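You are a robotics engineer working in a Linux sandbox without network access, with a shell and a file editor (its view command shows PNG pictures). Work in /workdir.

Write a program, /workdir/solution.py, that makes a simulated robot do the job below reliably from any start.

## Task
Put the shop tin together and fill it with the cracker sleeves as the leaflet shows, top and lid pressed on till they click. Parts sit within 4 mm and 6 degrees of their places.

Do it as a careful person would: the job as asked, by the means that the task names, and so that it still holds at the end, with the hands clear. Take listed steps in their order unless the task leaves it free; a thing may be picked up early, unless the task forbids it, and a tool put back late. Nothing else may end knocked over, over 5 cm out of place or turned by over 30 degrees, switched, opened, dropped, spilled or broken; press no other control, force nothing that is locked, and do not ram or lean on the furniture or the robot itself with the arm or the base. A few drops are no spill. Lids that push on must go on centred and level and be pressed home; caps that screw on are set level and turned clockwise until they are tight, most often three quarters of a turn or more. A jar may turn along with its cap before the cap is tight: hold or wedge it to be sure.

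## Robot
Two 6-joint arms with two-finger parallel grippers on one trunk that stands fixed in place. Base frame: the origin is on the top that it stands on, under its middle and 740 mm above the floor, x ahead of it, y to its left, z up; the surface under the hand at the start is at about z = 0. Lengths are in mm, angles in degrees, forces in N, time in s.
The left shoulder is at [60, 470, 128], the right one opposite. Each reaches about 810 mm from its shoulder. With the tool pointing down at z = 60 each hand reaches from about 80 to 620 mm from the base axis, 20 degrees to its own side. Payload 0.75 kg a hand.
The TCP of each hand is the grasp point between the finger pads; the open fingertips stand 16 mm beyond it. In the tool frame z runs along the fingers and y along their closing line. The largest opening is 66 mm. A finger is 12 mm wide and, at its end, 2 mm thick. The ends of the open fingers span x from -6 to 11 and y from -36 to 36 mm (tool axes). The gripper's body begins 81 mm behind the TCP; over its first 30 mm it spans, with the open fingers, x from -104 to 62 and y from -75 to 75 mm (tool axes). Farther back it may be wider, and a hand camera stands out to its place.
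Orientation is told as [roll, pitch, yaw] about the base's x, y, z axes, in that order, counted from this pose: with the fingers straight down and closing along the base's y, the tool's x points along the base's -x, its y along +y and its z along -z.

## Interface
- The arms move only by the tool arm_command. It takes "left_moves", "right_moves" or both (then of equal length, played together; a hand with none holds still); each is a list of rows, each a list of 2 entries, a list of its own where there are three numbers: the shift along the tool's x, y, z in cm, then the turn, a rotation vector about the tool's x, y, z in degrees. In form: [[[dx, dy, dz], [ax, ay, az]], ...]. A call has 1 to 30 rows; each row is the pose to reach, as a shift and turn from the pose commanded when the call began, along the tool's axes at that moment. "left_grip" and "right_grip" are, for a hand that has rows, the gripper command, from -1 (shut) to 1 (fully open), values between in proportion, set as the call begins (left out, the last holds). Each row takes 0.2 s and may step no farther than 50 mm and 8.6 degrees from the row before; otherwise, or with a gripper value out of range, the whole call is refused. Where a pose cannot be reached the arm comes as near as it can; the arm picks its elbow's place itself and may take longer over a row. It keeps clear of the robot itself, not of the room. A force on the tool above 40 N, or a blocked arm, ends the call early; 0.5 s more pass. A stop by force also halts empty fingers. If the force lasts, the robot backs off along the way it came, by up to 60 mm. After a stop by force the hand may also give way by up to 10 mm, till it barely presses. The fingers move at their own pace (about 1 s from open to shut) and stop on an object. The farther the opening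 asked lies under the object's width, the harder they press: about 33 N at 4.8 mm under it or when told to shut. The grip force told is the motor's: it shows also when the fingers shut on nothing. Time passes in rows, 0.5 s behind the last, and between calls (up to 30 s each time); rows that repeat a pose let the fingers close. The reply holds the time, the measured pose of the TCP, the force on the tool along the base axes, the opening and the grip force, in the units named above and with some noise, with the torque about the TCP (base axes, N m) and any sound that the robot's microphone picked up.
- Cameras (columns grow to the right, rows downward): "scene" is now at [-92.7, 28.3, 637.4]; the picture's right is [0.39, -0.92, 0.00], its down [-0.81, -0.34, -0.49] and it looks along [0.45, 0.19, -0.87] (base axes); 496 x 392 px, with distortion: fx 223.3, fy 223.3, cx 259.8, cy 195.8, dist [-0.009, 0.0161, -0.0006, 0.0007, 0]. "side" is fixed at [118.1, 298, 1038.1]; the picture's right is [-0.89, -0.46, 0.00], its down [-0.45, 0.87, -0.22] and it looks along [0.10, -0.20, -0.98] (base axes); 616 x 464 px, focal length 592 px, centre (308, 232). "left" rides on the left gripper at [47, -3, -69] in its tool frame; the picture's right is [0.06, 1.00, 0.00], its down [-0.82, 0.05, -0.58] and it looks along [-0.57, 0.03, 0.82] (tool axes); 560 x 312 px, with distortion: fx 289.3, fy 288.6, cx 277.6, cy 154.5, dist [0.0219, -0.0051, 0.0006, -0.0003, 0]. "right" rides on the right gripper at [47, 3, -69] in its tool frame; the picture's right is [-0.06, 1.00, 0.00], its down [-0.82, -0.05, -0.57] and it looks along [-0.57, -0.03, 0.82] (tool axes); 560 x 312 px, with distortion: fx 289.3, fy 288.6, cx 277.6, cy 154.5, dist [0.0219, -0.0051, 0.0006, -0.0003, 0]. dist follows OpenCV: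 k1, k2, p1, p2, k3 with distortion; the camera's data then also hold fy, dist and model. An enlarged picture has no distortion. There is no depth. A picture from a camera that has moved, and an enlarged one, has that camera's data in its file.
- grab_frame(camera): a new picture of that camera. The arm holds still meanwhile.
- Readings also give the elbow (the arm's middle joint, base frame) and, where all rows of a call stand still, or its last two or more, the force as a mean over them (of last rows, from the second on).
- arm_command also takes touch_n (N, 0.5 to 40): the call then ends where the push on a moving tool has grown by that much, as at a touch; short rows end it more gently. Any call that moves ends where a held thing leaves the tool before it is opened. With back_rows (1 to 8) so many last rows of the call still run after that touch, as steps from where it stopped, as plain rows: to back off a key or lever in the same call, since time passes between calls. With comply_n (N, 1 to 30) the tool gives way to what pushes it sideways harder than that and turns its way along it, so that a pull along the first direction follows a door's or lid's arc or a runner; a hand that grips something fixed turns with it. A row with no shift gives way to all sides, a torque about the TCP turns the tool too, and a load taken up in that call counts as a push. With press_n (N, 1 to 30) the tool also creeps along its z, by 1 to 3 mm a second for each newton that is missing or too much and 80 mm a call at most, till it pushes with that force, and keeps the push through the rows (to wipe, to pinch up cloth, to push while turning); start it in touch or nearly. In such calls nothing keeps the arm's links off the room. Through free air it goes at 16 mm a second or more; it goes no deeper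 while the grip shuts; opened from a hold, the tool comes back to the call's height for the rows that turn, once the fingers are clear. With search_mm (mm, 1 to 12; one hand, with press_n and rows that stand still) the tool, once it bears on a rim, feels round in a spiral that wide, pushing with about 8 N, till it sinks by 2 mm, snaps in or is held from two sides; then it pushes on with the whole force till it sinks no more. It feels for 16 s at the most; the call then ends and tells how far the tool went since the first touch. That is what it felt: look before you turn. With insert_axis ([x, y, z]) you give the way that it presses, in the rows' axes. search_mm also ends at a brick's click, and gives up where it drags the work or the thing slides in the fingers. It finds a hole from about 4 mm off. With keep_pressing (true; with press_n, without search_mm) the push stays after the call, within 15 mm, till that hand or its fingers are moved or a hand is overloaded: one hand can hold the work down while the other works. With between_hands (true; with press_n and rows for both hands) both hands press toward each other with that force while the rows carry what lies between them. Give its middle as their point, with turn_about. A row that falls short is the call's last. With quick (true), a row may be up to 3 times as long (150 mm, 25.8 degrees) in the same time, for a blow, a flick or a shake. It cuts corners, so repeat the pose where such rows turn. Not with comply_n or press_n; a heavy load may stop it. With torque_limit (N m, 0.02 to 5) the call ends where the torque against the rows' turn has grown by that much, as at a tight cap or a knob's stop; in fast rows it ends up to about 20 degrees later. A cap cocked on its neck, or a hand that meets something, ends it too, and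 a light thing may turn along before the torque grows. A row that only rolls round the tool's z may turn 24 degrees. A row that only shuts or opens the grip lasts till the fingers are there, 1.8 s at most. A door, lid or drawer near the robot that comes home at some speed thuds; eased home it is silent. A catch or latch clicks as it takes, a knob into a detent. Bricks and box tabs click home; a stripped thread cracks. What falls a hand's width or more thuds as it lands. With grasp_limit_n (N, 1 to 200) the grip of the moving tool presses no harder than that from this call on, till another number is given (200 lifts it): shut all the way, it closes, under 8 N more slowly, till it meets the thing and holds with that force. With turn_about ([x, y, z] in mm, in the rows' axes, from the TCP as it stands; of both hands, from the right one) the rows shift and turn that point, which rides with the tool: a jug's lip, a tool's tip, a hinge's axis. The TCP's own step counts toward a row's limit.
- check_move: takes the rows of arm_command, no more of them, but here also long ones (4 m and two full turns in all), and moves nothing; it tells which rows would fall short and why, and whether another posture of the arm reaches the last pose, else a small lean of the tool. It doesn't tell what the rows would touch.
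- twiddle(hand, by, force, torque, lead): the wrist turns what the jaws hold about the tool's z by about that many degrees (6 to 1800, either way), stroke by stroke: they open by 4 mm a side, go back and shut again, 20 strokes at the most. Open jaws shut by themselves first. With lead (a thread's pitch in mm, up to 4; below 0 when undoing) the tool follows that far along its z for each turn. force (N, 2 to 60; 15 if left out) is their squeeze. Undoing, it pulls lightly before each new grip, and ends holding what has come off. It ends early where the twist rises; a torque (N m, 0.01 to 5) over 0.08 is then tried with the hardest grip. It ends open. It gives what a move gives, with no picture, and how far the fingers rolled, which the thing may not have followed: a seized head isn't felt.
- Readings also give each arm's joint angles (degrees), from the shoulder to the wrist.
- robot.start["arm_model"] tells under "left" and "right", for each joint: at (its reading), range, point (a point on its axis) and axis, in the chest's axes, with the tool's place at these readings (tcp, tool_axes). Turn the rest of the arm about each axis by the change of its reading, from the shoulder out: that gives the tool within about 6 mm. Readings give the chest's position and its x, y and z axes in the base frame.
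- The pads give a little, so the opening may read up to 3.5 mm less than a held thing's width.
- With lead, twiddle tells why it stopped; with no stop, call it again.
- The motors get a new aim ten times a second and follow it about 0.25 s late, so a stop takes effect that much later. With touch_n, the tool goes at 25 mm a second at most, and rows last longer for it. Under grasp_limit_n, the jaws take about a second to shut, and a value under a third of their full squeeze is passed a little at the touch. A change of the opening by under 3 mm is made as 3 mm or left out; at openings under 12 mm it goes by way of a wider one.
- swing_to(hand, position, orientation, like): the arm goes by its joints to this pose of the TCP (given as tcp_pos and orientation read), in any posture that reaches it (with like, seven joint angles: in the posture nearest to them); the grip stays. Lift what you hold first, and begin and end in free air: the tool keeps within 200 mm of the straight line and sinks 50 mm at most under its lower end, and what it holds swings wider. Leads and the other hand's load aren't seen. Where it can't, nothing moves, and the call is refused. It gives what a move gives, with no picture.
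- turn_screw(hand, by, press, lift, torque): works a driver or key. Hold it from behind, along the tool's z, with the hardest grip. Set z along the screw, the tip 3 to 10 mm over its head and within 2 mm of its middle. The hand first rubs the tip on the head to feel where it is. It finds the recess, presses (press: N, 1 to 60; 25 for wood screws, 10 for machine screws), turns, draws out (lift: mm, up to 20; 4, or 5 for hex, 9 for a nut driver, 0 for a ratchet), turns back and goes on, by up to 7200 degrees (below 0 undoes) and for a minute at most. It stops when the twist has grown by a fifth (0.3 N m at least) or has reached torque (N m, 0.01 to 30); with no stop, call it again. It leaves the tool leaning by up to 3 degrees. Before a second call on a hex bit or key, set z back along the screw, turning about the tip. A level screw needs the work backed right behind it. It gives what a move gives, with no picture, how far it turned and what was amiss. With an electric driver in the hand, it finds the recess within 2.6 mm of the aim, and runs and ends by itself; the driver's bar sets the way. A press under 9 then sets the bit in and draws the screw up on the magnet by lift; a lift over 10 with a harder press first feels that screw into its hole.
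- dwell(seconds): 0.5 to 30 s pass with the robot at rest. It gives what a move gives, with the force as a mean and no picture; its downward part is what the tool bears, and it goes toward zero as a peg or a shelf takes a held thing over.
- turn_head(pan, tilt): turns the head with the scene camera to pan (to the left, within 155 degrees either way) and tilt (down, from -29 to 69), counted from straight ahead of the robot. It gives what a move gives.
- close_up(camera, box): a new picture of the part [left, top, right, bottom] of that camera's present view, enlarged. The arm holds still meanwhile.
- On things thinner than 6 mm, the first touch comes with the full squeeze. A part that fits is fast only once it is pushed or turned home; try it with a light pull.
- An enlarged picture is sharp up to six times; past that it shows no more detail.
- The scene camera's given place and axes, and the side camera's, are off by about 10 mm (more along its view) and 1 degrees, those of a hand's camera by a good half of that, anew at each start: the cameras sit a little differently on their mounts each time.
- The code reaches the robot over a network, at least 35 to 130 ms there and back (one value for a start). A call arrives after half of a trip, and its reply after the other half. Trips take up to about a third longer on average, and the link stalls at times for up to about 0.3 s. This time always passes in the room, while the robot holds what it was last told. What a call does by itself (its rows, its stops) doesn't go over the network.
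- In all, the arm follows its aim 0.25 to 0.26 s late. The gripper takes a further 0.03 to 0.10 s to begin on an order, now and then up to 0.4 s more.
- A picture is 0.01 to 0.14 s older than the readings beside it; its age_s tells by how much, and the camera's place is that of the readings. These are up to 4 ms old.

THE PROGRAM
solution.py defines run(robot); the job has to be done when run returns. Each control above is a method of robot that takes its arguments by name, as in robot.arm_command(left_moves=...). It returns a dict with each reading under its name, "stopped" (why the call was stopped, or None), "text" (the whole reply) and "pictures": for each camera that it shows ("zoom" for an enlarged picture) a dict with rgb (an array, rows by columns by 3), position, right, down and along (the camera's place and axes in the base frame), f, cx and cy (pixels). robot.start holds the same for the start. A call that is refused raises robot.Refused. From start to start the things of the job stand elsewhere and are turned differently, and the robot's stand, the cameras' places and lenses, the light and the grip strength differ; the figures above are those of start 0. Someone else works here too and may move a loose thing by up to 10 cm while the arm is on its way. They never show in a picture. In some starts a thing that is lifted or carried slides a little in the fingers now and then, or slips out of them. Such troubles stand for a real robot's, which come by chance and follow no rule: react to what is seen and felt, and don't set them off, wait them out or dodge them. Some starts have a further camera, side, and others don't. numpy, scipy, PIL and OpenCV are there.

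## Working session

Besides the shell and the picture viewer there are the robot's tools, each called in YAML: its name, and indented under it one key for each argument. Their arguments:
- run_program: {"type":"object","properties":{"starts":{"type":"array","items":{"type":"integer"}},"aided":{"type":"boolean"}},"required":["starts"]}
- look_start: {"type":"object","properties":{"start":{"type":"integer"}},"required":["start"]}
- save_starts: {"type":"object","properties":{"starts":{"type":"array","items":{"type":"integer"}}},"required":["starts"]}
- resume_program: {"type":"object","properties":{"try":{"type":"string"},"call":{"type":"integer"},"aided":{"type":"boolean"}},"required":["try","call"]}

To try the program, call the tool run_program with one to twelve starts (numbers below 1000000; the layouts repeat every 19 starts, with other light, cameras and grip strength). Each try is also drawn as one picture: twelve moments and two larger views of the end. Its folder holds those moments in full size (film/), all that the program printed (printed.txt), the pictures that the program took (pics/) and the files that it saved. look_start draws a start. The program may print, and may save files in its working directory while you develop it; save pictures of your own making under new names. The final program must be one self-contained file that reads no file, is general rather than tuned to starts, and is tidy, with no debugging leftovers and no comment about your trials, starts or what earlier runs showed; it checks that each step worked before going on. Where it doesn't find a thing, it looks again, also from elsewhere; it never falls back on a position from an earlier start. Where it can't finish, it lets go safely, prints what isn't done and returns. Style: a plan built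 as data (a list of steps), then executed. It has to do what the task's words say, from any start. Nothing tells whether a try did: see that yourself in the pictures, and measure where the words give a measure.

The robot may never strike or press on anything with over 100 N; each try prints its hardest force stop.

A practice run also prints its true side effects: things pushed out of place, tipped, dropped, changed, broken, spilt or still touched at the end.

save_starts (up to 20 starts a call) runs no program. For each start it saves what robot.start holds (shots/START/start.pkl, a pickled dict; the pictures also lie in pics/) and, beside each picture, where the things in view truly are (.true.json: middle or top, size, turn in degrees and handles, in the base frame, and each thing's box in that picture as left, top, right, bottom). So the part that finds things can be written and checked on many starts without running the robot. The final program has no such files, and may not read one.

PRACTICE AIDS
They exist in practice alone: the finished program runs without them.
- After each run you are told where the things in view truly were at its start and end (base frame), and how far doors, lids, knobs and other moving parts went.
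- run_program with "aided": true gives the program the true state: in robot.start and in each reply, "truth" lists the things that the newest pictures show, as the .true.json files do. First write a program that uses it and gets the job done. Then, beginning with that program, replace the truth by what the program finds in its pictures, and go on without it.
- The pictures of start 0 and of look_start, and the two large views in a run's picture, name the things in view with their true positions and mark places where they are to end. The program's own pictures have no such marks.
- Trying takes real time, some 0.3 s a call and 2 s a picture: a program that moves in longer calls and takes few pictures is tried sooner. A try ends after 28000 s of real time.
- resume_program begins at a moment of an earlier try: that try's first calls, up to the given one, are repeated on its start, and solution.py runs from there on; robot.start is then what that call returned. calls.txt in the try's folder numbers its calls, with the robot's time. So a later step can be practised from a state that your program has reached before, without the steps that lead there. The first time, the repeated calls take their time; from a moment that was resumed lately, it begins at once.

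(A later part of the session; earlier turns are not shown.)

```bash
cd /workdir && wc -l src/* && cat mk.sh ev.py ed.py
```

```text
   12 src/00_head.py
   93 src/10_geom.py
  103 src/12_solids.py
   61 src/15_arm.py
  346 src/20_fit.py
  107 src/30_models.py
  255 src/40_rig.py
  189 src/50_bench.py
   95 src/55_calibrate.py
   98 src/60_choose.py
  283 src/70_job.py
 1642 total
#!/bin/bash
# mk.sh [-x EXTRA.py] [-s STOPSTEP] [RUN STEP [STARTRUN]] : dev build
X=;S=99
while getopts x:s: o; do case $o in x) X=$OPTARG;; s) S=$OPTARG;; esac; done; shift $((OPTIND-1))
cat src/[0-8]*.py logwrap.py $X > solution.py; echo "STOP=$S" >> solution.py
if [ -n "$1" ]; then python - "$1" "$2" "${3:-$1}" >> solution.py <<'P'
import sys,pickle,base64,glob
g=lambda r:sorted(glob.glob('runs/'+r+'*'))[0]
k=int(sys.argv[2]);st=pickle.load(open(g(sys.argv[1])+'/states.pkl','rb'))[k];print('BLOB=%r'%base64.b64encode(pickle.dumps((pickle.load(open(g(sys.argv[3])+'/log.pkl','rb'))[0][3],st,k))));print('resume',g(sys.argv[1]),'at',st['n'],file=sys.stderr)
P
fi
python -c "import ast;ast.parse(open('solution.py').read())"
"""ev.py RUN.. : seat errors from the last truth of aided runs, and the notable lines"""
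from dev import *
import sys
def seats(tr):
    tin=[t for t in tr if t['name']=='blue shop tin'][0];T=inv(placed(*tin['centre'][:2],0,tin['yaw']));out=[]
    for t in tr:
        p=apply(T,t['centre']);n=t['name']
        if np.hypot(*p[:2])>90 or t is tin: continue
        if 'sleeve' in n:
            e=p-[31*np.sign(p[0]),31*np.sign(p[1]),67];ok=(p[0]*p[1]<0)==('pink' in n);out.append('%s%s(%.0f,%.0f)=%.1f'%(n[0],'' if ok else '!WRONG',p[0],p[1],np.linalg.norm(e)))
        elif 'pane' in n:
            k=np.argmax(abs(p[:2]));out.append('pane(%.1f,%.0f,%.0f)'%(abs(p[k]),p[1-k],p[2]-66))
        elif 'divider' in n: out.append('%s(%.0f,%.0f,%.0f;%.0f)'%(n[0],p[0],p[1],p[2]-54,wrap(t['yaw']-tin['yaw']-90*('brown' in n),180)))
        else: out.append('%s(%.0f,%.0f,%.0f)'%(n.split()[-1],*p))
    return ' '.join(out)
if __name__=='__main__':
  for a in sys.argv[1:]:
    for run in sorted(glob.glob('runs/'+a+'*')):
        L=pickle.load(open(run+'/log.pkl','rb'));O=open(run+'/out.txt').read().split('\n')
        last={}
        for l in L:
            tr=l[3].get('truth')
            if tr and sum('sleeve' in t['name'] or 'pane' in t['name'] for t in tr)>=7 and any(t['name']=='blue shop tin' for t in tr): last=tr
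        print('##',run[5:],O[-2][:40],seats(last) if last else '')
        for o in O:
            if any(w in o for w in('TROUBLE','!!','not in','Error','File "')): print('   ',o[:170])
def sub(f,*pairs):
    s=open(f).read()
    for a,b in zip(pairs[::2],pairs[1::2]):
        assert s.count(a)==1,(f,s.count(a),a)
        s=s.replace(a,b)
    open(f,'w').write(s)
```

```bash
cd /workdir && cat src/00_head* src/10_geom* src/12_solids* src/15_arm* src/20_fit*
```

```text
import collections
import contextlib
import functools
import itertools

import cv2
import numpy as np
from scipy.optimize import least_squares
from scipy.spatial.distance import cdist
from scipy.spatial.transform import Rotation


# ---------------------------------------------------------------- geometry

UP = np.array([0.0, 0.0, 1.0])
TOOL_DOWN = np.diag([-1.0, 1.0, -1.0])


def unit(v):
    v = np.asarray(v, float)
    return v / np.maximum(np.linalg.norm(v, axis=-1, keepdims=True), 1e-9)


def rot(vector):
    """Rotation matrix of a rotation vector in degrees."""
    return Rotation.from_rotvec(np.radians(vector)).as_matrix()


def rotvec(matrix):
    return np.degrees(Rotation.from_matrix(matrix).as_rotvec())


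def frame(position=(0, 0, 0), axes=np.eye(3)):
    """A pose, or a stack of poses, as homogeneous matrices."""
    pose = np.zeros(np.broadcast_shapes(np.shape(position)[:-1], np.shape(axes)[:-2]) + (4, 4))
    pose[..., :3, :3], pose[..., :3, 3], pose[..., 3, 3] = axes, position, 1
    return pose


def placed(x=0.0, y=0.0, z=0.0, yaw=0.0):
    return frame((x, y, z), rot([0, 0, yaw]))


def inv(pose):
    return frame(-pose[:3, :3].T @ pose[:3, 3], pose[:3, :3].T)


def apply(pose, points):
    return np.asarray(points, float) @ pose[:3, :3].T + pose[:3, 3]


def wrap(angle, period=360.0):
    return (angle + period / 2) % period - period / 2


def heading(v):
    return float(np.degrees(np.arctan2(v[1], v[0])))


def yaw_of(pose):
    return heading(pose[:3, 0])


def tilt_of(pose):
    return float(np.degrees(np.arccos(np.clip(abs(pose[2, 2]), 0, 1))))


def moved(pose, twist, pivot):
    """The pose shifted by twist[:3] and turned by twist[3:] (degrees) about the pivot."""
    turn = rot(twist[3:])
    return frame(pivot + twist[:3] - turn @ pivot, turn) @ pose


def twist_between(start, end, pivot):
    step = end @ inv(start)
    return np.r_[apply(step, pivot) - pivot, rotvec(step[:3, :3])]


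def tool_pose(position, orientation):
    return frame(position, Rotation.from_euler("xyz", orientation, degrees=True).as_matrix() @ TOOL_DOWN)


def orientation_of(pose):
    return Rotation.from_matrix(pose[:3, :3] @ TOOL_DOWN).as_euler("xyz", degrees=True)


def camera_pose(picture):
    u, _, vt = np.linalg.svd(np.array([picture["right"], picture["down"], picture["along"]], float).T)
    return frame(picture["position"], u @ vt)


def between(start, end, millimetres, degrees):
    """Poses along the straight way from the start (left out) to the end, no farther apart than given."""
    twist = twist_between(start, end, start[:3, 3])
    count = int(max(np.linalg.norm(twist[:3]) / millimetres, np.linalg.norm(twist[3:]) / degrees)) + 1
    return np.array([moved(start, twist * (k + 1) / count, start[:3, 3]) for k in range(count)])


def freedom(shift, turn, axes=np.eye(3)):
    """Columns are twists of one standard deviation, along and about the given axes."""
    spread = np.zeros((6, 6))
    spread[:3, :3] = axes * np.broadcast_to(shift, 3)
    spread[3:, 3:] = axes * np.broadcast_to(turn, 3)
    return spread[:, np.abs(spread).sum(0) > 0]

# ---------------------------------------------------------------- solids, for clearance and lines of sight


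class Box:
    def __init__(self, low, high, pose=np.eye(4)):
        self.low, self.high = np.array(low, float), np.array(high, float)
        self.pose, self.back = pose, inv(pose)
        self.corners = apply(pose, list(itertools.product(*zip(low, high))))

    def at(self, pose):
        return Box(self.low, self.high, pose @ self.pose)

    def distance(self, points):
        local = apply(self.back, points)
        return outside(np.maximum(self.low - local, local - self.high))

    def span(self, origin, way):
        """Where lines, in the solid's own axes, enter and leave it."""
        a, b = (self.low - origin) / way, (self.high - origin) / way
        return np.minimum(a, b).max(-1), np.maximum(a, b).min(-1)

    def cuts(self, eye, points, beyond=False):
        """Whether the line of sight to each point (or on past it) runs through the solid."""
        origin = apply(self.back, eye)
        enter, leave = self.span(origin, apply(self.back, points) - origin + 1e-9)
        return (enter < leave) & (leave > 0) & (beyond | (enter < 1))


class Drum(Box):
    """A cylinder about the z axis of its pose."""

    def __init__(self, radius, bottom, top, pose=np.eye(4)):
        super().__init__([-radius, -radius, bottom], [radius, radius, top], pose)
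        self.radius = radius

    def at(self, pose):
        return Drum(self.radius, self.low[2], self.high[2], pose @ self.pose)

    def distance(self, points):
        x, y, z = apply(self.back, points).T
        return outside(np.c_[np.hypot(x, y) - self.radius, np.maximum(self.low[2] - z, z - self.high[2])])

    def span(self, origin, way):
        enter, leave = super().span(origin, way)
        square = (way[..., :2] ** 2).sum(-1)
        middle = -(way[..., :2] @ origin[:2]) / square
        half = np.sqrt(np.maximum(middle ** 2 - (origin[:2] @ origin[:2] - self.radius ** 2) / square, 0))
        return np.maximum(enter, middle - half), np.minimum(leave, middle + half)


class Balls:
    """A body made of spheres, each given as x, y, z and radius."""

    def __init__(self, *parts):
        self.balls = np.vstack(parts)
        self.centres, self.radii = self.balls[:, :3], self.balls[:, 3]
        self.corners = np.vstack([self.centres + sign * self.radii[:, None] for sign in (-1, 1)])

    def distance(self, points):
        return (cdist(points, self.centres) - self.radii).min(1)

    def cuts(self, eye, points, beyond=False):
        way, to = points - eye, self.centres - eye
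        length = np.linalg.norm(way, axis=-1, keepdims=True)
        along = way @ to.T / length
        hit = (to ** 2).sum(1) - along ** 2 < self.radii ** 2
        return (hit & (along > 0) & (beyond | (along < length)) & ((to ** 2).sum(1) > (self.radii + 12) ** 2)).any(-1)

    def clearance(self, solids, enough=40.0):
        """The narrowest gap to any of the solids."""
        gap = enough
        for solid in solids:
            low, high = solid.corners.min(0), solid.corners.max(0)
            near = np.maximum(low - self.centres, self.centres - high).max(1) < self.radii + max(gap, 0)
            if near.any():
                gap = min(gap, (solid.distance(self.centres[near]) - self.radii[near]).min())
        return gap


def outside(gaps):
    return np.linalg.norm(np.maximum(gaps, 0), axis=-1) + np.minimum(gaps.max(-1), 0)


def bar(start, end, radius):
    """A row of spheres between two points, or between two stacks of points."""
    count = int(np.linalg.norm(np.subtract(end, start), axis=-1).max() / radius) + 2
    centres = np.linspace(start, end, count).reshape(-1, 3)
    return np.c_[centres, np.full(len(centres), radius)]


def balls_at(poses, balls):
    """The spheres as they lie in one pose, or in all of a stack of poses."""
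    poses = np.reshape(poses, (-1, 4, 4))
    centres = balls[:, :3] @ np.swapaxes(poses[:, :3, :3], 1, 2) + poses[:, None, :3, 3]
    return np.c_[centres.reshape(-1, 3), np.tile(balls[:, 3], len(poses))]


def cut_by(solids, eye, points, beyond=False):
    hit = np.zeros(np.shape(points)[:-1], bool)
    for solid in solids:
        hit |= solid.cuts(eye, points, beyond)
    return hit

# ---------------------------------------------------------------- kinematics

JOINTS = [0, 1, 3, 4, 5, 6]


class Chain:
    """Forward and inverse kinematics of one arm, built from the robot's own arm model."""

    def __init__(self, model, chest):
        self.zero = np.array(model["at"])[JOINTS]
        self.low, self.high = np.array(model["range"])[JOINTS].T
        self.points = apply(chest, np.array(model["point"])[JOINTS])
        self.axes = unit(np.array(model["axis"])[JOINTS] @ chest[:3, :3].T)
        u, _, vt = np.linalg.svd(np.array(model["tool_axes"]).T)
        self.tool = chest @ frame(model["tcp"], u @ vt)

    def forward(self, angles):
        """The tool's pose and the places of the joints, for one set of joint angles or a stack of them."""
        pose, places = np.eye(4), []
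        for point, axis, turn in zip(self.points, self.axes, np.moveaxis(angles - self.zero, -1, 0)):
            axes = rot(np.multiply.outer(turn, axis))
            pose = pose @ frame(point - axes @ point, axes)
            places.append(pose[..., :3, :3] @ point + pose[..., :3, 3])
        return pose @ self.tool, places

    def inverse(self, poses, offsets=0.0):
        """Elbow-up joint angles for a stack of tool poses, and each one's margin to the limits (degrees)."""
        poses = np.asarray(poses).reshape(-1, 4, 4)
        shoulder, elbow, wrist = self.points[[1, 2, 4]]
        upper, fore = np.linalg.norm(elbow - shoulder), np.linalg.norm(wrist - elbow)
        ahead = unit((wrist - shoulder) * [1, 1, 0])
        sense = np.sign(self.axes[1] @ np.cross(ahead, UP))
        steps = poses @ inv(self.tool)
        to = steps[:, :3, :3] @ wrist + steps[:, :3, 3] - shoulder
        span = np.linalg.norm(to, axis=1)
        bend = np.arccos(np.clip((span ** 2 - upper ** 2 - fore ** 2) / (2 * upper * fore), -1, 1))
        rise = np.arcsin(to[:, 2] / span) + np.arctan2(fore * np.sin(bend), upper + fore * np.cos(bend))
        rise0, slope0 = (np.arctan2(v[2], v @ ahead) for v in (elbow - shoulder, wrist - elbow))
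        turns = np.zeros((len(poses), 6))
        turns[:, 0] = signed_angle(ahead, to, self.axes[0])
        turns[:, 1] = sense * (rise - rise0)
        turns[:, 2] = sense * (rise - bend - slope0) - turns[:, 1]
        about = lambda joint: Rotation.from_rotvec(turns[:, joint, None] * self.axes[joint])
        rest = (about(0) * about(1) * about(2)).inv() * Rotation.from_matrix(steps[:, :3, :3])
        roll, pitch, spin = self.axes[3:]
        aimed = rest.apply(spin)
        turns[:, 3] = signed_angle(spin, aimed, roll)
        turns[:, 4] = signed_angle(spin, about(3).inv().apply(aimed), pitch)
        turns[:, 5] = signed_angle(pitch, ((about(3) * about(4)).inv() * rest).apply(pitch), spin)
        angles = wrap(self.zero + np.degrees(turns))
        read = angles - offsets
        margin = np.minimum.reduce([np.minimum(read - self.low, self.high - read).min(1), np.degrees(bend) - 14,
                                    read[:, 4] - 15, 110 - abs(read[:, 3])])
        return angles, margin


def signed_angle(start, end, axis):
    """The turn about the axis (radians) that takes the one direction toward the other."""
    along = (np.asarray(start) @ axis) * (np.asarray(end) @ axis)
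    return np.arctan2(np.cross(start, end) @ axis, (start * end).sum(-1) - along)

# ---------------------------------------------------------------- pictures and model fitting


def soft(x, low, high):
    return np.clip((x - low) / (high - low), 0, 1)


class View:
    """A pinhole camera in its pose, and the solids that stand in its way."""

    def __init__(self, picture, pose, blockers=()):
        self.f, self.centre = picture["f"], np.array([picture["cx"], picture["cy"]])
        self.size = np.array(picture["rgb"].shape[1::-1])
        self.pose, self.blockers = pose, list(blockers)

    def depth(self, points):
        return apply(inv(self.pose), points)[..., 2]

    def project(self, points):
        local = apply(inv(self.pose), points)
        return self.centre + self.f * local[..., :2] / np.maximum(local[..., 2:], 1.0)

    def ray(self, pixels):
        flat = (np.asarray(pixels, float) - self.centre) / self.f
        return np.concatenate([flat, np.ones_like(flat[..., :1])], -1) @ self.pose[:3, :3].T

    def on_plane(self, pixels, height):
        ray, eye = self.ray(pixels), self.pose[:3, 3]
        return eye + ray * (height - eye[2]) / np.minimum(ray[..., 2:], -1e-3)

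    def inside(self, pixels, margin=3):
        return ((pixels >= margin) & (pixels <= self.size - 1 - margin)).all(-1)


class Shot(View):
    """An undistorted picture, balanced so that the table is grey."""

    def __init__(self, picture, pose, white, blockers=()):
        super().__init__(picture, pose, blockers)
        self.rgb = picture["rgb"].astype(np.float32) / np.float32(white)
        self.layers = {}

    def layer(self, name, grain=0):
        """A derived picture: smoothed, a colour's mask, that mask with gaps of a grain filled, or a slope."""
        if (name, grain) not in self.layers:
            if name == "smooth":
                layer = cv2.GaussianBlur(self.rgb, (0, 0), 0.9)
            elif name == "tone":
                layer = np.sqrt(self.layer("smooth") + 4)
            elif isinstance(name, tuple):
                layer = cv2.Sobel(self.layer(name[0], grain), cv2.CV_32F, *name[1:], scale=0.125)
            elif grain:
                disc = cv2.getStructuringElement(cv2.MORPH_ELLIPSE, (2 * grain + 1,) * 2)
                layer = cv2.GaussianBlur(cv2.morphologyEx(self.layer(name), cv2.MORPH_CLOSE, disc), (0, 0), grain / 4)
            else:
                layer = likeness(np.log(self.layer("smooth") + 8), name).astype(np.float32)
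            self.layers[name, grain] = layer
        return self.layers[name, grain]

    def sample(self, name, pixels, grain=0):
        return sample(self.layer(name, grain), pixels)

    def along(self, name, pixels, normal, grain=0):
        """A layer's values at the pixels, each as a mean along an edge with the given normal."""
        beside = pixels + np.linspace(-4, 4, 5)[:, None, None, None] * normal[..., ::-1] * [1, -1]
        return np.atleast_3d(self.sample(name, beside, grain).mean(0))

    def slope(self, name, pixels, normal, grain=0):
        """A layer's change per pixel across such edges."""
        across, down = (self.along((name, *order), pixels, normal, grain) for order in ((1, 0), (0, 1)))
        return across * normal[..., :1] + down * normal[..., 1:]


def sample(layer, pixels):
    flat = pixels.reshape(-1, pixels.shape[-2], 2).astype(np.float32)
    values = cv2.remap(layer, flat[..., 0], flat[..., 1], cv2.INTER_LINEAR, borderMode=cv2.BORDER_REPLICATE)
    return values.reshape(pixels.shape[:-1] + values.shape[2:])


# The tint of each material: the logarithms of red and of blue over green, with the table as grey.
TINTS = {"blue": (-0.42, 0.42), "red": (1.0, -0.18), "pink": (0.5, 0.34), "green": (-0.19, -0.38),
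         "brown": (0.17, -0.24)}
PALE = {"paper": (4.92, 5.04), "white": (4.0, 4.3)}


def likeness(logs, colour):
    """How much each pixel looks like the material."""
    tint = logs[..., [0, 2]] - logs[..., [1]]
    if colour in PALE:
        return soft(logs[..., 1], *PALE[colour]) * soft(-np.linalg.norm(tint - [0.04, -0.05], axis=-1), -0.2, -0.1)
    wanted = np.array(TINTS[colour])
    return soft(tint @ wanted / (wanted @ wanted), 0.22, 0.55) * soft(unit(tint) @ unit(wanted), 0.84, 0.94)


def line(start, end, step=3.0):
    """Points along a straight edge, each followed by its direction."""
    start, end = np.array(start, float), np.array(end, float)
    count = max(1, int(round(np.linalg.norm(end - start) / step)))
    share = (np.arange(count)[:, None] + 0.5) / count
    return np.hstack([start + share * (end - start), np.tile(unit(end - start), (count, 1))])


def circle(radius, height, step=2.5):
    angle = np.linspace(0, 2 * np.pi, int(2 * np.pi * radius / step), endpoint=False)
    c, s = np.cos(angle), np.sin(angle)
    return np.c_[radius * c, radius * s, height + 0 * c, -s, c, 0 * c]


def outline(x, y, z):
    ring = [[-x, -y, z], [x, -y, z], [x, y, z], [-x, y, z]]
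    return np.vstack([line(ring[k - 1], ring[k]) for k in range(4)])


def edges_at(pose, edges):
    return np.hstack([apply(pose, edges[:, :3]), edges[:, 3:] @ pose[:3, :3].T])


def rim_of(edges, solids, eye, width, depth):
    """The edge points that lie no deeper than given behind the solids, and on which side free air is."""
    if np.isfinite(depth):
        edges = edges[~cut_by(solids, eye, edges[:, :3] - depth * unit(edges[:, :3] - eye))]
    aside = unit(np.cross(edges[:, :3] - eye, edges[:, 3:]))
    solid = [cut_by(solids, eye, edges[:, :3] + sign * width * aside, True) for sign in (-1, 1)]
    return edges, solid[0].astype(int) - solid[1]


class Model:
    """A kind of thing: the edges by which it is recognised, its solids and its colour.

    It is searched for in the given yaws and looks much the same every period (degrees). A find must reach
    the merit `enough`, a fit in a known place the score `sure`.
    """

    clear = False

    def __init__(self, edges, solids, colour, yaws=(0,), period=360, enough=0.55, sure=0.25):
        self.edges, self.solids, self.colour = np.vstack(edges), solids, colour
        self.yaws, self.period, self.enough, self.sure = yaws, period, enough, sure
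        corners = np.vstack([solid.corners for solid in solids])
        self.bounds = Box(corners.min(0), corners.max(0))
        self.height = self.bounds.high[2]
        sides = [np.linspace(a, b, int((b - a) / 14) + 2) for a, b in zip(self.bounds.low, self.bounds.high)]
        grid = np.array(list(itertools.product(*sides)))
        gaps = np.min([solid.distance(grid) for solid in solids], axis=0)
        self.skin = np.pad(grid[(gaps < 2) & (gaps > -12)], ((0, 0), (0, 1)), constant_values=2)
        middle = self.bounds.corners.mean(0)
        self.cloud = middle + 0.88 * (np.random.default_rng(0).permutation(self.skin)[:140, :3] - middle)

    def at(self, pose):
        return [solid.at(pose) for solid in self.solids]

    def corners(self, pose):
        return apply(pose, self.bounds.corners)

    def visible(self, eye):
        """The edge points seen from the eye, and on which side of each lies free air (0: neither)."""
        return rim_of(self.edges, self.solids, eye, 0.7, 0.6)

    def evidence(self, shot, pixels, normal, air, scale):
        """The strength of the edge at each place along the search lines, and how well it suits this thing."""
        strength = np.linalg.norm(shot.slope("tone", pixels, normal), axis=-1)
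        before, after = (shot.sample(self.colour, pixels + sign * 2.2 * normal) for sign in (-1, 1))
        unlike = 0.1 if self.colour == "white" else 0.7
        agrees = np.where(air > 0, before * (1 - unlike * after),
                          np.where(air < 0, after * (1 - unlike * before), 0.4 * (before + after)))
        return strength, saturated(strength, 0.13) * agrees


def saturated(value, half):
    return value ** 2 / (value ** 2 + half ** 2)


class Glass(Model):
    """A clear plate, known by the way that it dims and tints what lies behind its outline."""

    clear = True

    def visible(self, eye):
        edges, air = rim_of(self.edges, self.solids, eye, 0.4, np.inf)
        return edges[air != 0], air[air != 0]

    def evidence(self, shot, pixels, normal, air, scale):
        inner, outer = (shot.along("smooth", pixels + sign * 2.6 * air[..., None] * normal, normal) for sign in (-1, 1))
        tint = np.array([0.83, 1.0, 1.0])
        added = inner - 0.54 * outer
        sheen = np.clip(added @ tint / (tint @ tint), 26, 75)[..., None]
        expected = 0.54 * outer + sheen * tint
        change = np.sqrt(outer + 4) - np.sqrt(expected + 4)
        strength = np.maximum((shot.slope("tone", pixels, normal) * air[..., None] * unit(change)).sum(-1), 0)
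        misfit = np.linalg.norm(inner - expected, axis=-1) / (2 + 0.12 * np.linalg.norm(outer - expected, axis=-1))
        return strength, saturated(strength, 0.07) * np.exp(-0.5 * misfit ** 2)


class Sleeve(Model):
    """A stack of ragged crackers in clear film, known by the outline of its colour."""

    def __init__(self, colour):
        super().__init__([circle(25, 2), circle(23.5, 118)], [Drum(25, 0, 126)], colour, sure=0.22)
        self.stack = [Drum(25, 1, 119)]

    def visible(self, eye):
        beside = heading(eye) + np.array([-1, 1]) * np.degrees(np.arccos(min(25 / np.hypot(*eye[:2]), 1)))
        flanks = [edges_at(placed(yaw=yaw), line([25.5, 0, 4], [25.5, 0, 116])) for yaw in beside]
        edges, air = rim_of(np.vstack([self.edges] + flanks), self.stack, eye, 2.5, np.inf)
        return edges[air != 0], air[air != 0]

    def evidence(self, shot, pixels, normal, air, scale):
        grain = int(np.clip(3.5 / scale, 2, 14))
        strength = np.maximum(-air * shot.slope(self.colour, pixels, normal, grain)[..., 0], 0)
        return strength, saturated(strength * (grain / 4 + 0.8), 0.12)


Sight = collections.namedtuple("Sight", "points pixels pixel normal air push")
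Matches = collections.namedtuple("Matches", "slopes offsets weights pixel points")
Fit = collections.namedtuple("Fit", "pose score count information")


def sight(view, model, pose):
    """The model's edge points in view: where they appear, and how far each shifts across its edge per mm."""
    eye = view.pose[:3, 3]
    edges, air = model.visible(apply(inv(pose), eye))
    edges = edges_at(pose, edges)
    points = edges[:, :3]
    pixels, pixel = view.project(points), view.depth(points) / view.f
    rate = lambda way: (view.project(points + 0.1 * way) - pixels) * pixel[:, None] / 0.1
    along = rate(edges[:, 3:])
    keep = view.inside(pixels) & (pixel * view.f > 30) & (np.linalg.norm(along, axis=1) > 0.25)
    keep[keep] = ~cut_by(view.blockers, eye, points[keep])
    normal = unit(np.c_[-along[:, 1], along[:, 0]])
    push = np.stack([(rate(axis) * normal).sum(1) for axis in np.eye(3)], 1)
    return Sight(*(values[keep] for values in (points, pixels, pixel, normal, air, push)))


def slopes_about(points, push, pivot):
    return np.hstack([push, np.radians(np.cross(points - pivot, push))])


def find_edges(shot, model, pose, pivot, reach):
    """Searches across each visible edge of the model, up to reach mm, for candidates in the picture."""
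    points, pixels, pixel, normal, air, push = sight(shot, model, pose)
    if not len(points):
        return None
    steps = int(np.clip(reach / np.median(pixel) / 0.7, 5, 90))
    offsets = np.linspace(-reach, reach, 2 * steps + 1)
    search = pixels[:, None] + (offsets / pixel[:, None])[..., None] * normal[:, None]
    strength, weight = model.evidence(shot, search, normal[:, None], air[:, None], np.median(pixel))
    left, mid, right = strength[:, :-2], strength[:, 1:-1], strength[:, 2:]
    weight = (weight * shot.inside(search, 2))[:, 1:-1] * ((mid > left) & (mid >= right))
    exact = offsets[1:-1] + reach / steps * 0.5 * (left - right) / np.minimum(left - 2 * mid + right, -1e-6)
    best = np.argsort(-weight, axis=1)[:, :8]
    slopes = slopes_about(points, push, pivot)
    return Matches(slopes, np.take_along_axis(exact, best, 1), np.take_along_axis(weight, best, 1), pixel, points)


def agreement(matches, shifts, blur):
    """For each hypothesis and edge point, the weight and the offset of its best candidate."""
    width = np.maximum(blur, 0.8 * matches.pixel)[:, None]
    value = matches.weights * np.exp(-0.5 * ((matches.offsets - shifts[..., None]) / width) ** 2)
    best = value.argmax(-1)
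    return value.max(-1), matches.offsets[np.arange(len(width)), best]


def best_step(matches, spread, state, blur, scatter):
    """The change of state that lays the edges best on their candidates: random starts, then annealing."""
    slopes = matches.slopes @ spread
    count, size = slopes.shape
    doubt = count / 150
    trials = np.zeros((1, size))
    if scatter:
        trials = np.vstack([trials, np.random.default_rng(0).normal(size=(3000, size)) * scatter])
        grid = np.arange(-60, 61) * blur / 3
        table = agreement(matches, np.repeat(grid[:, None], count, 1), blur)[0]
        cells = np.clip(np.rint(trials @ slopes.T / (blur / 3)) + 60, 0, 120).astype(int)
        merit = table[cells, np.arange(count)].sum(1) - 0.5 * doubt * ((trials + state) ** 2).sum(1)
        trials = trials[np.r_[0, np.argsort(-merit)[:24]]]
    for width in np.repeat(blur * 0.55 ** np.arange(4), 3):
        weight, offset = agreement(matches, trials @ slopes.T, width)
        weight = weight / np.maximum(width, 0.8 * matches.pixel) ** 2
        normal = np.einsum("tn,ni,nj->tij", weight, slopes, slopes, optimize=True) + doubt * np.eye(size)
        trials = np.linalg.solve(normal, ((weight * offset) @ slopes - doubt * state)[..., None])[..., 0]
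    merit = agreement(matches, trials @ slopes.T, width)[0].sum(1) - 0.5 * doubt * ((trials + state) ** 2).sum(1)
    return trials[merit.argmax()]


def fit(shots, model, guess, spread, pivot=None):
    """The pose, near the guess and within the given freedom, in which the model matches the shots."""
    pivot = guess[:3, 3] if pivot is None else pivot
    arms = model.corners(guess) - pivot
    sway = spread[:3].T[:, None] + np.cross(np.radians(spread[3:].T[:, None]), arms)
    doubt = float(np.sqrt((sway ** 2).sum((0, 2)).mean() / 2))
    stages = [(2.5 * doubt + 2, max(doubt / 3.5, 0.8), 1.0), (doubt + 2, max(doubt / 7, 0.7), 0.3), (2.0, 0.5, 0),
              (1.5, 0.3, 0)]
    state, pose = np.zeros(spread.shape[1]), guess
    for reach, blur, scatter in stages:
        centre = pivot + (spread @ state)[:3]
        found = [m for m in (find_edges(shot, model, pose, centre, reach) for shot in shots) if m is not None]
        if not found:
            return Fit(guess, 0.0, 0, np.zeros((6, 6)))
        matches = Matches(*(np.concatenate([pad(part, name) for part in parts])
                            for name, parts in zip(Matches._fields, zip(*found))))
        step = best_step(matches, spread, state, blur, scatter)
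        state = state + step
        pose = moved(guess, spread @ state, pivot)
    weight = agreement(matches, matches.slopes @ spread @ step, 0.3)[0]
    slopes = slopes_about(matches.points, matches.slopes[:, :3], pose[:3, 3])
    information = (slopes.T * weight / np.maximum(matches.pixel, 0.3) ** 2) @ slopes / 10
    return Fit(pose, float(weight.mean()), len(weight), information)


def pad(part, name):
    return np.pad(part, ((0, 0), (0, 8 - part.shape[1]))) if name in ("offsets", "weights") else part


def search(shot, parts, spots, yaws, claimed=()):
    """Poses on the table, best first, in which the parts (models with their places in a group) cover their colours.

    What lies behind a blocker doesn't count against a pose; what a claimed solid covers doesn't count at all.
    """
    eye, first = shot.pose[:3, 3], parts[0][0]
    coarse = np.stack(np.meshgrid(*(np.arange(1.5, n, 4) for n in shot.size)), -1)
    floor = shot.on_plane(coarse.reshape(-1, 2), 0)
    hidden, taken = (cv2.resize(np.float32(cut_by(solids, eye, floor)).reshape(coarse.shape[:2]), tuple(shot.size))
                     for solids in (shot.blockers, claimed))
    merit = shot.layer(first.colour, 2) - 0.4
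    merit = np.maximum(merit, merit * (1 - hidden)) * (1 - cv2.dilate(taken, np.ones((5, 5))))
    cloud = np.vstack([apply(pose, model.cloud) for model, pose in parts])
    rim = outline(*(first.bounds.high[:2] + 14), 0)[::5, :3]

    def merits(points):
        pixels = shot.project(spots[:, None] + points)
        return sample(merit, pixels) * shot.inside(pixels, 0)

    spots = spots[sample(cv2.blur(np.maximum(merit, 0), (21, 21)), shot.project(spots + cloud.mean(0) * UP)) > 0.02]
    if not len(spots):
        return
    scores = []
    for yaw in yaws:
        inner, outer = (apply(placed(yaw=yaw), points) for points in (cloud, rim))
        near = (spots - eye)[:, :2] @ outer[:, :2].T < 0
        scores.append(merits(inner).mean(1) - 1.5 * (np.maximum(merits(outer), 0) * near).sum(1) / near.sum(1))
    scores, best = np.max(scores, axis=0), np.argmax(scores, axis=0)
    while scores.max() > 0:
        k = scores.argmax()
        yield scores[k], placed(*spots[k], yaws[best[k]])
        scores[np.linalg.norm(spots - spots[k], axis=1) < first.bounds.high[:2].mean()] = 0
```

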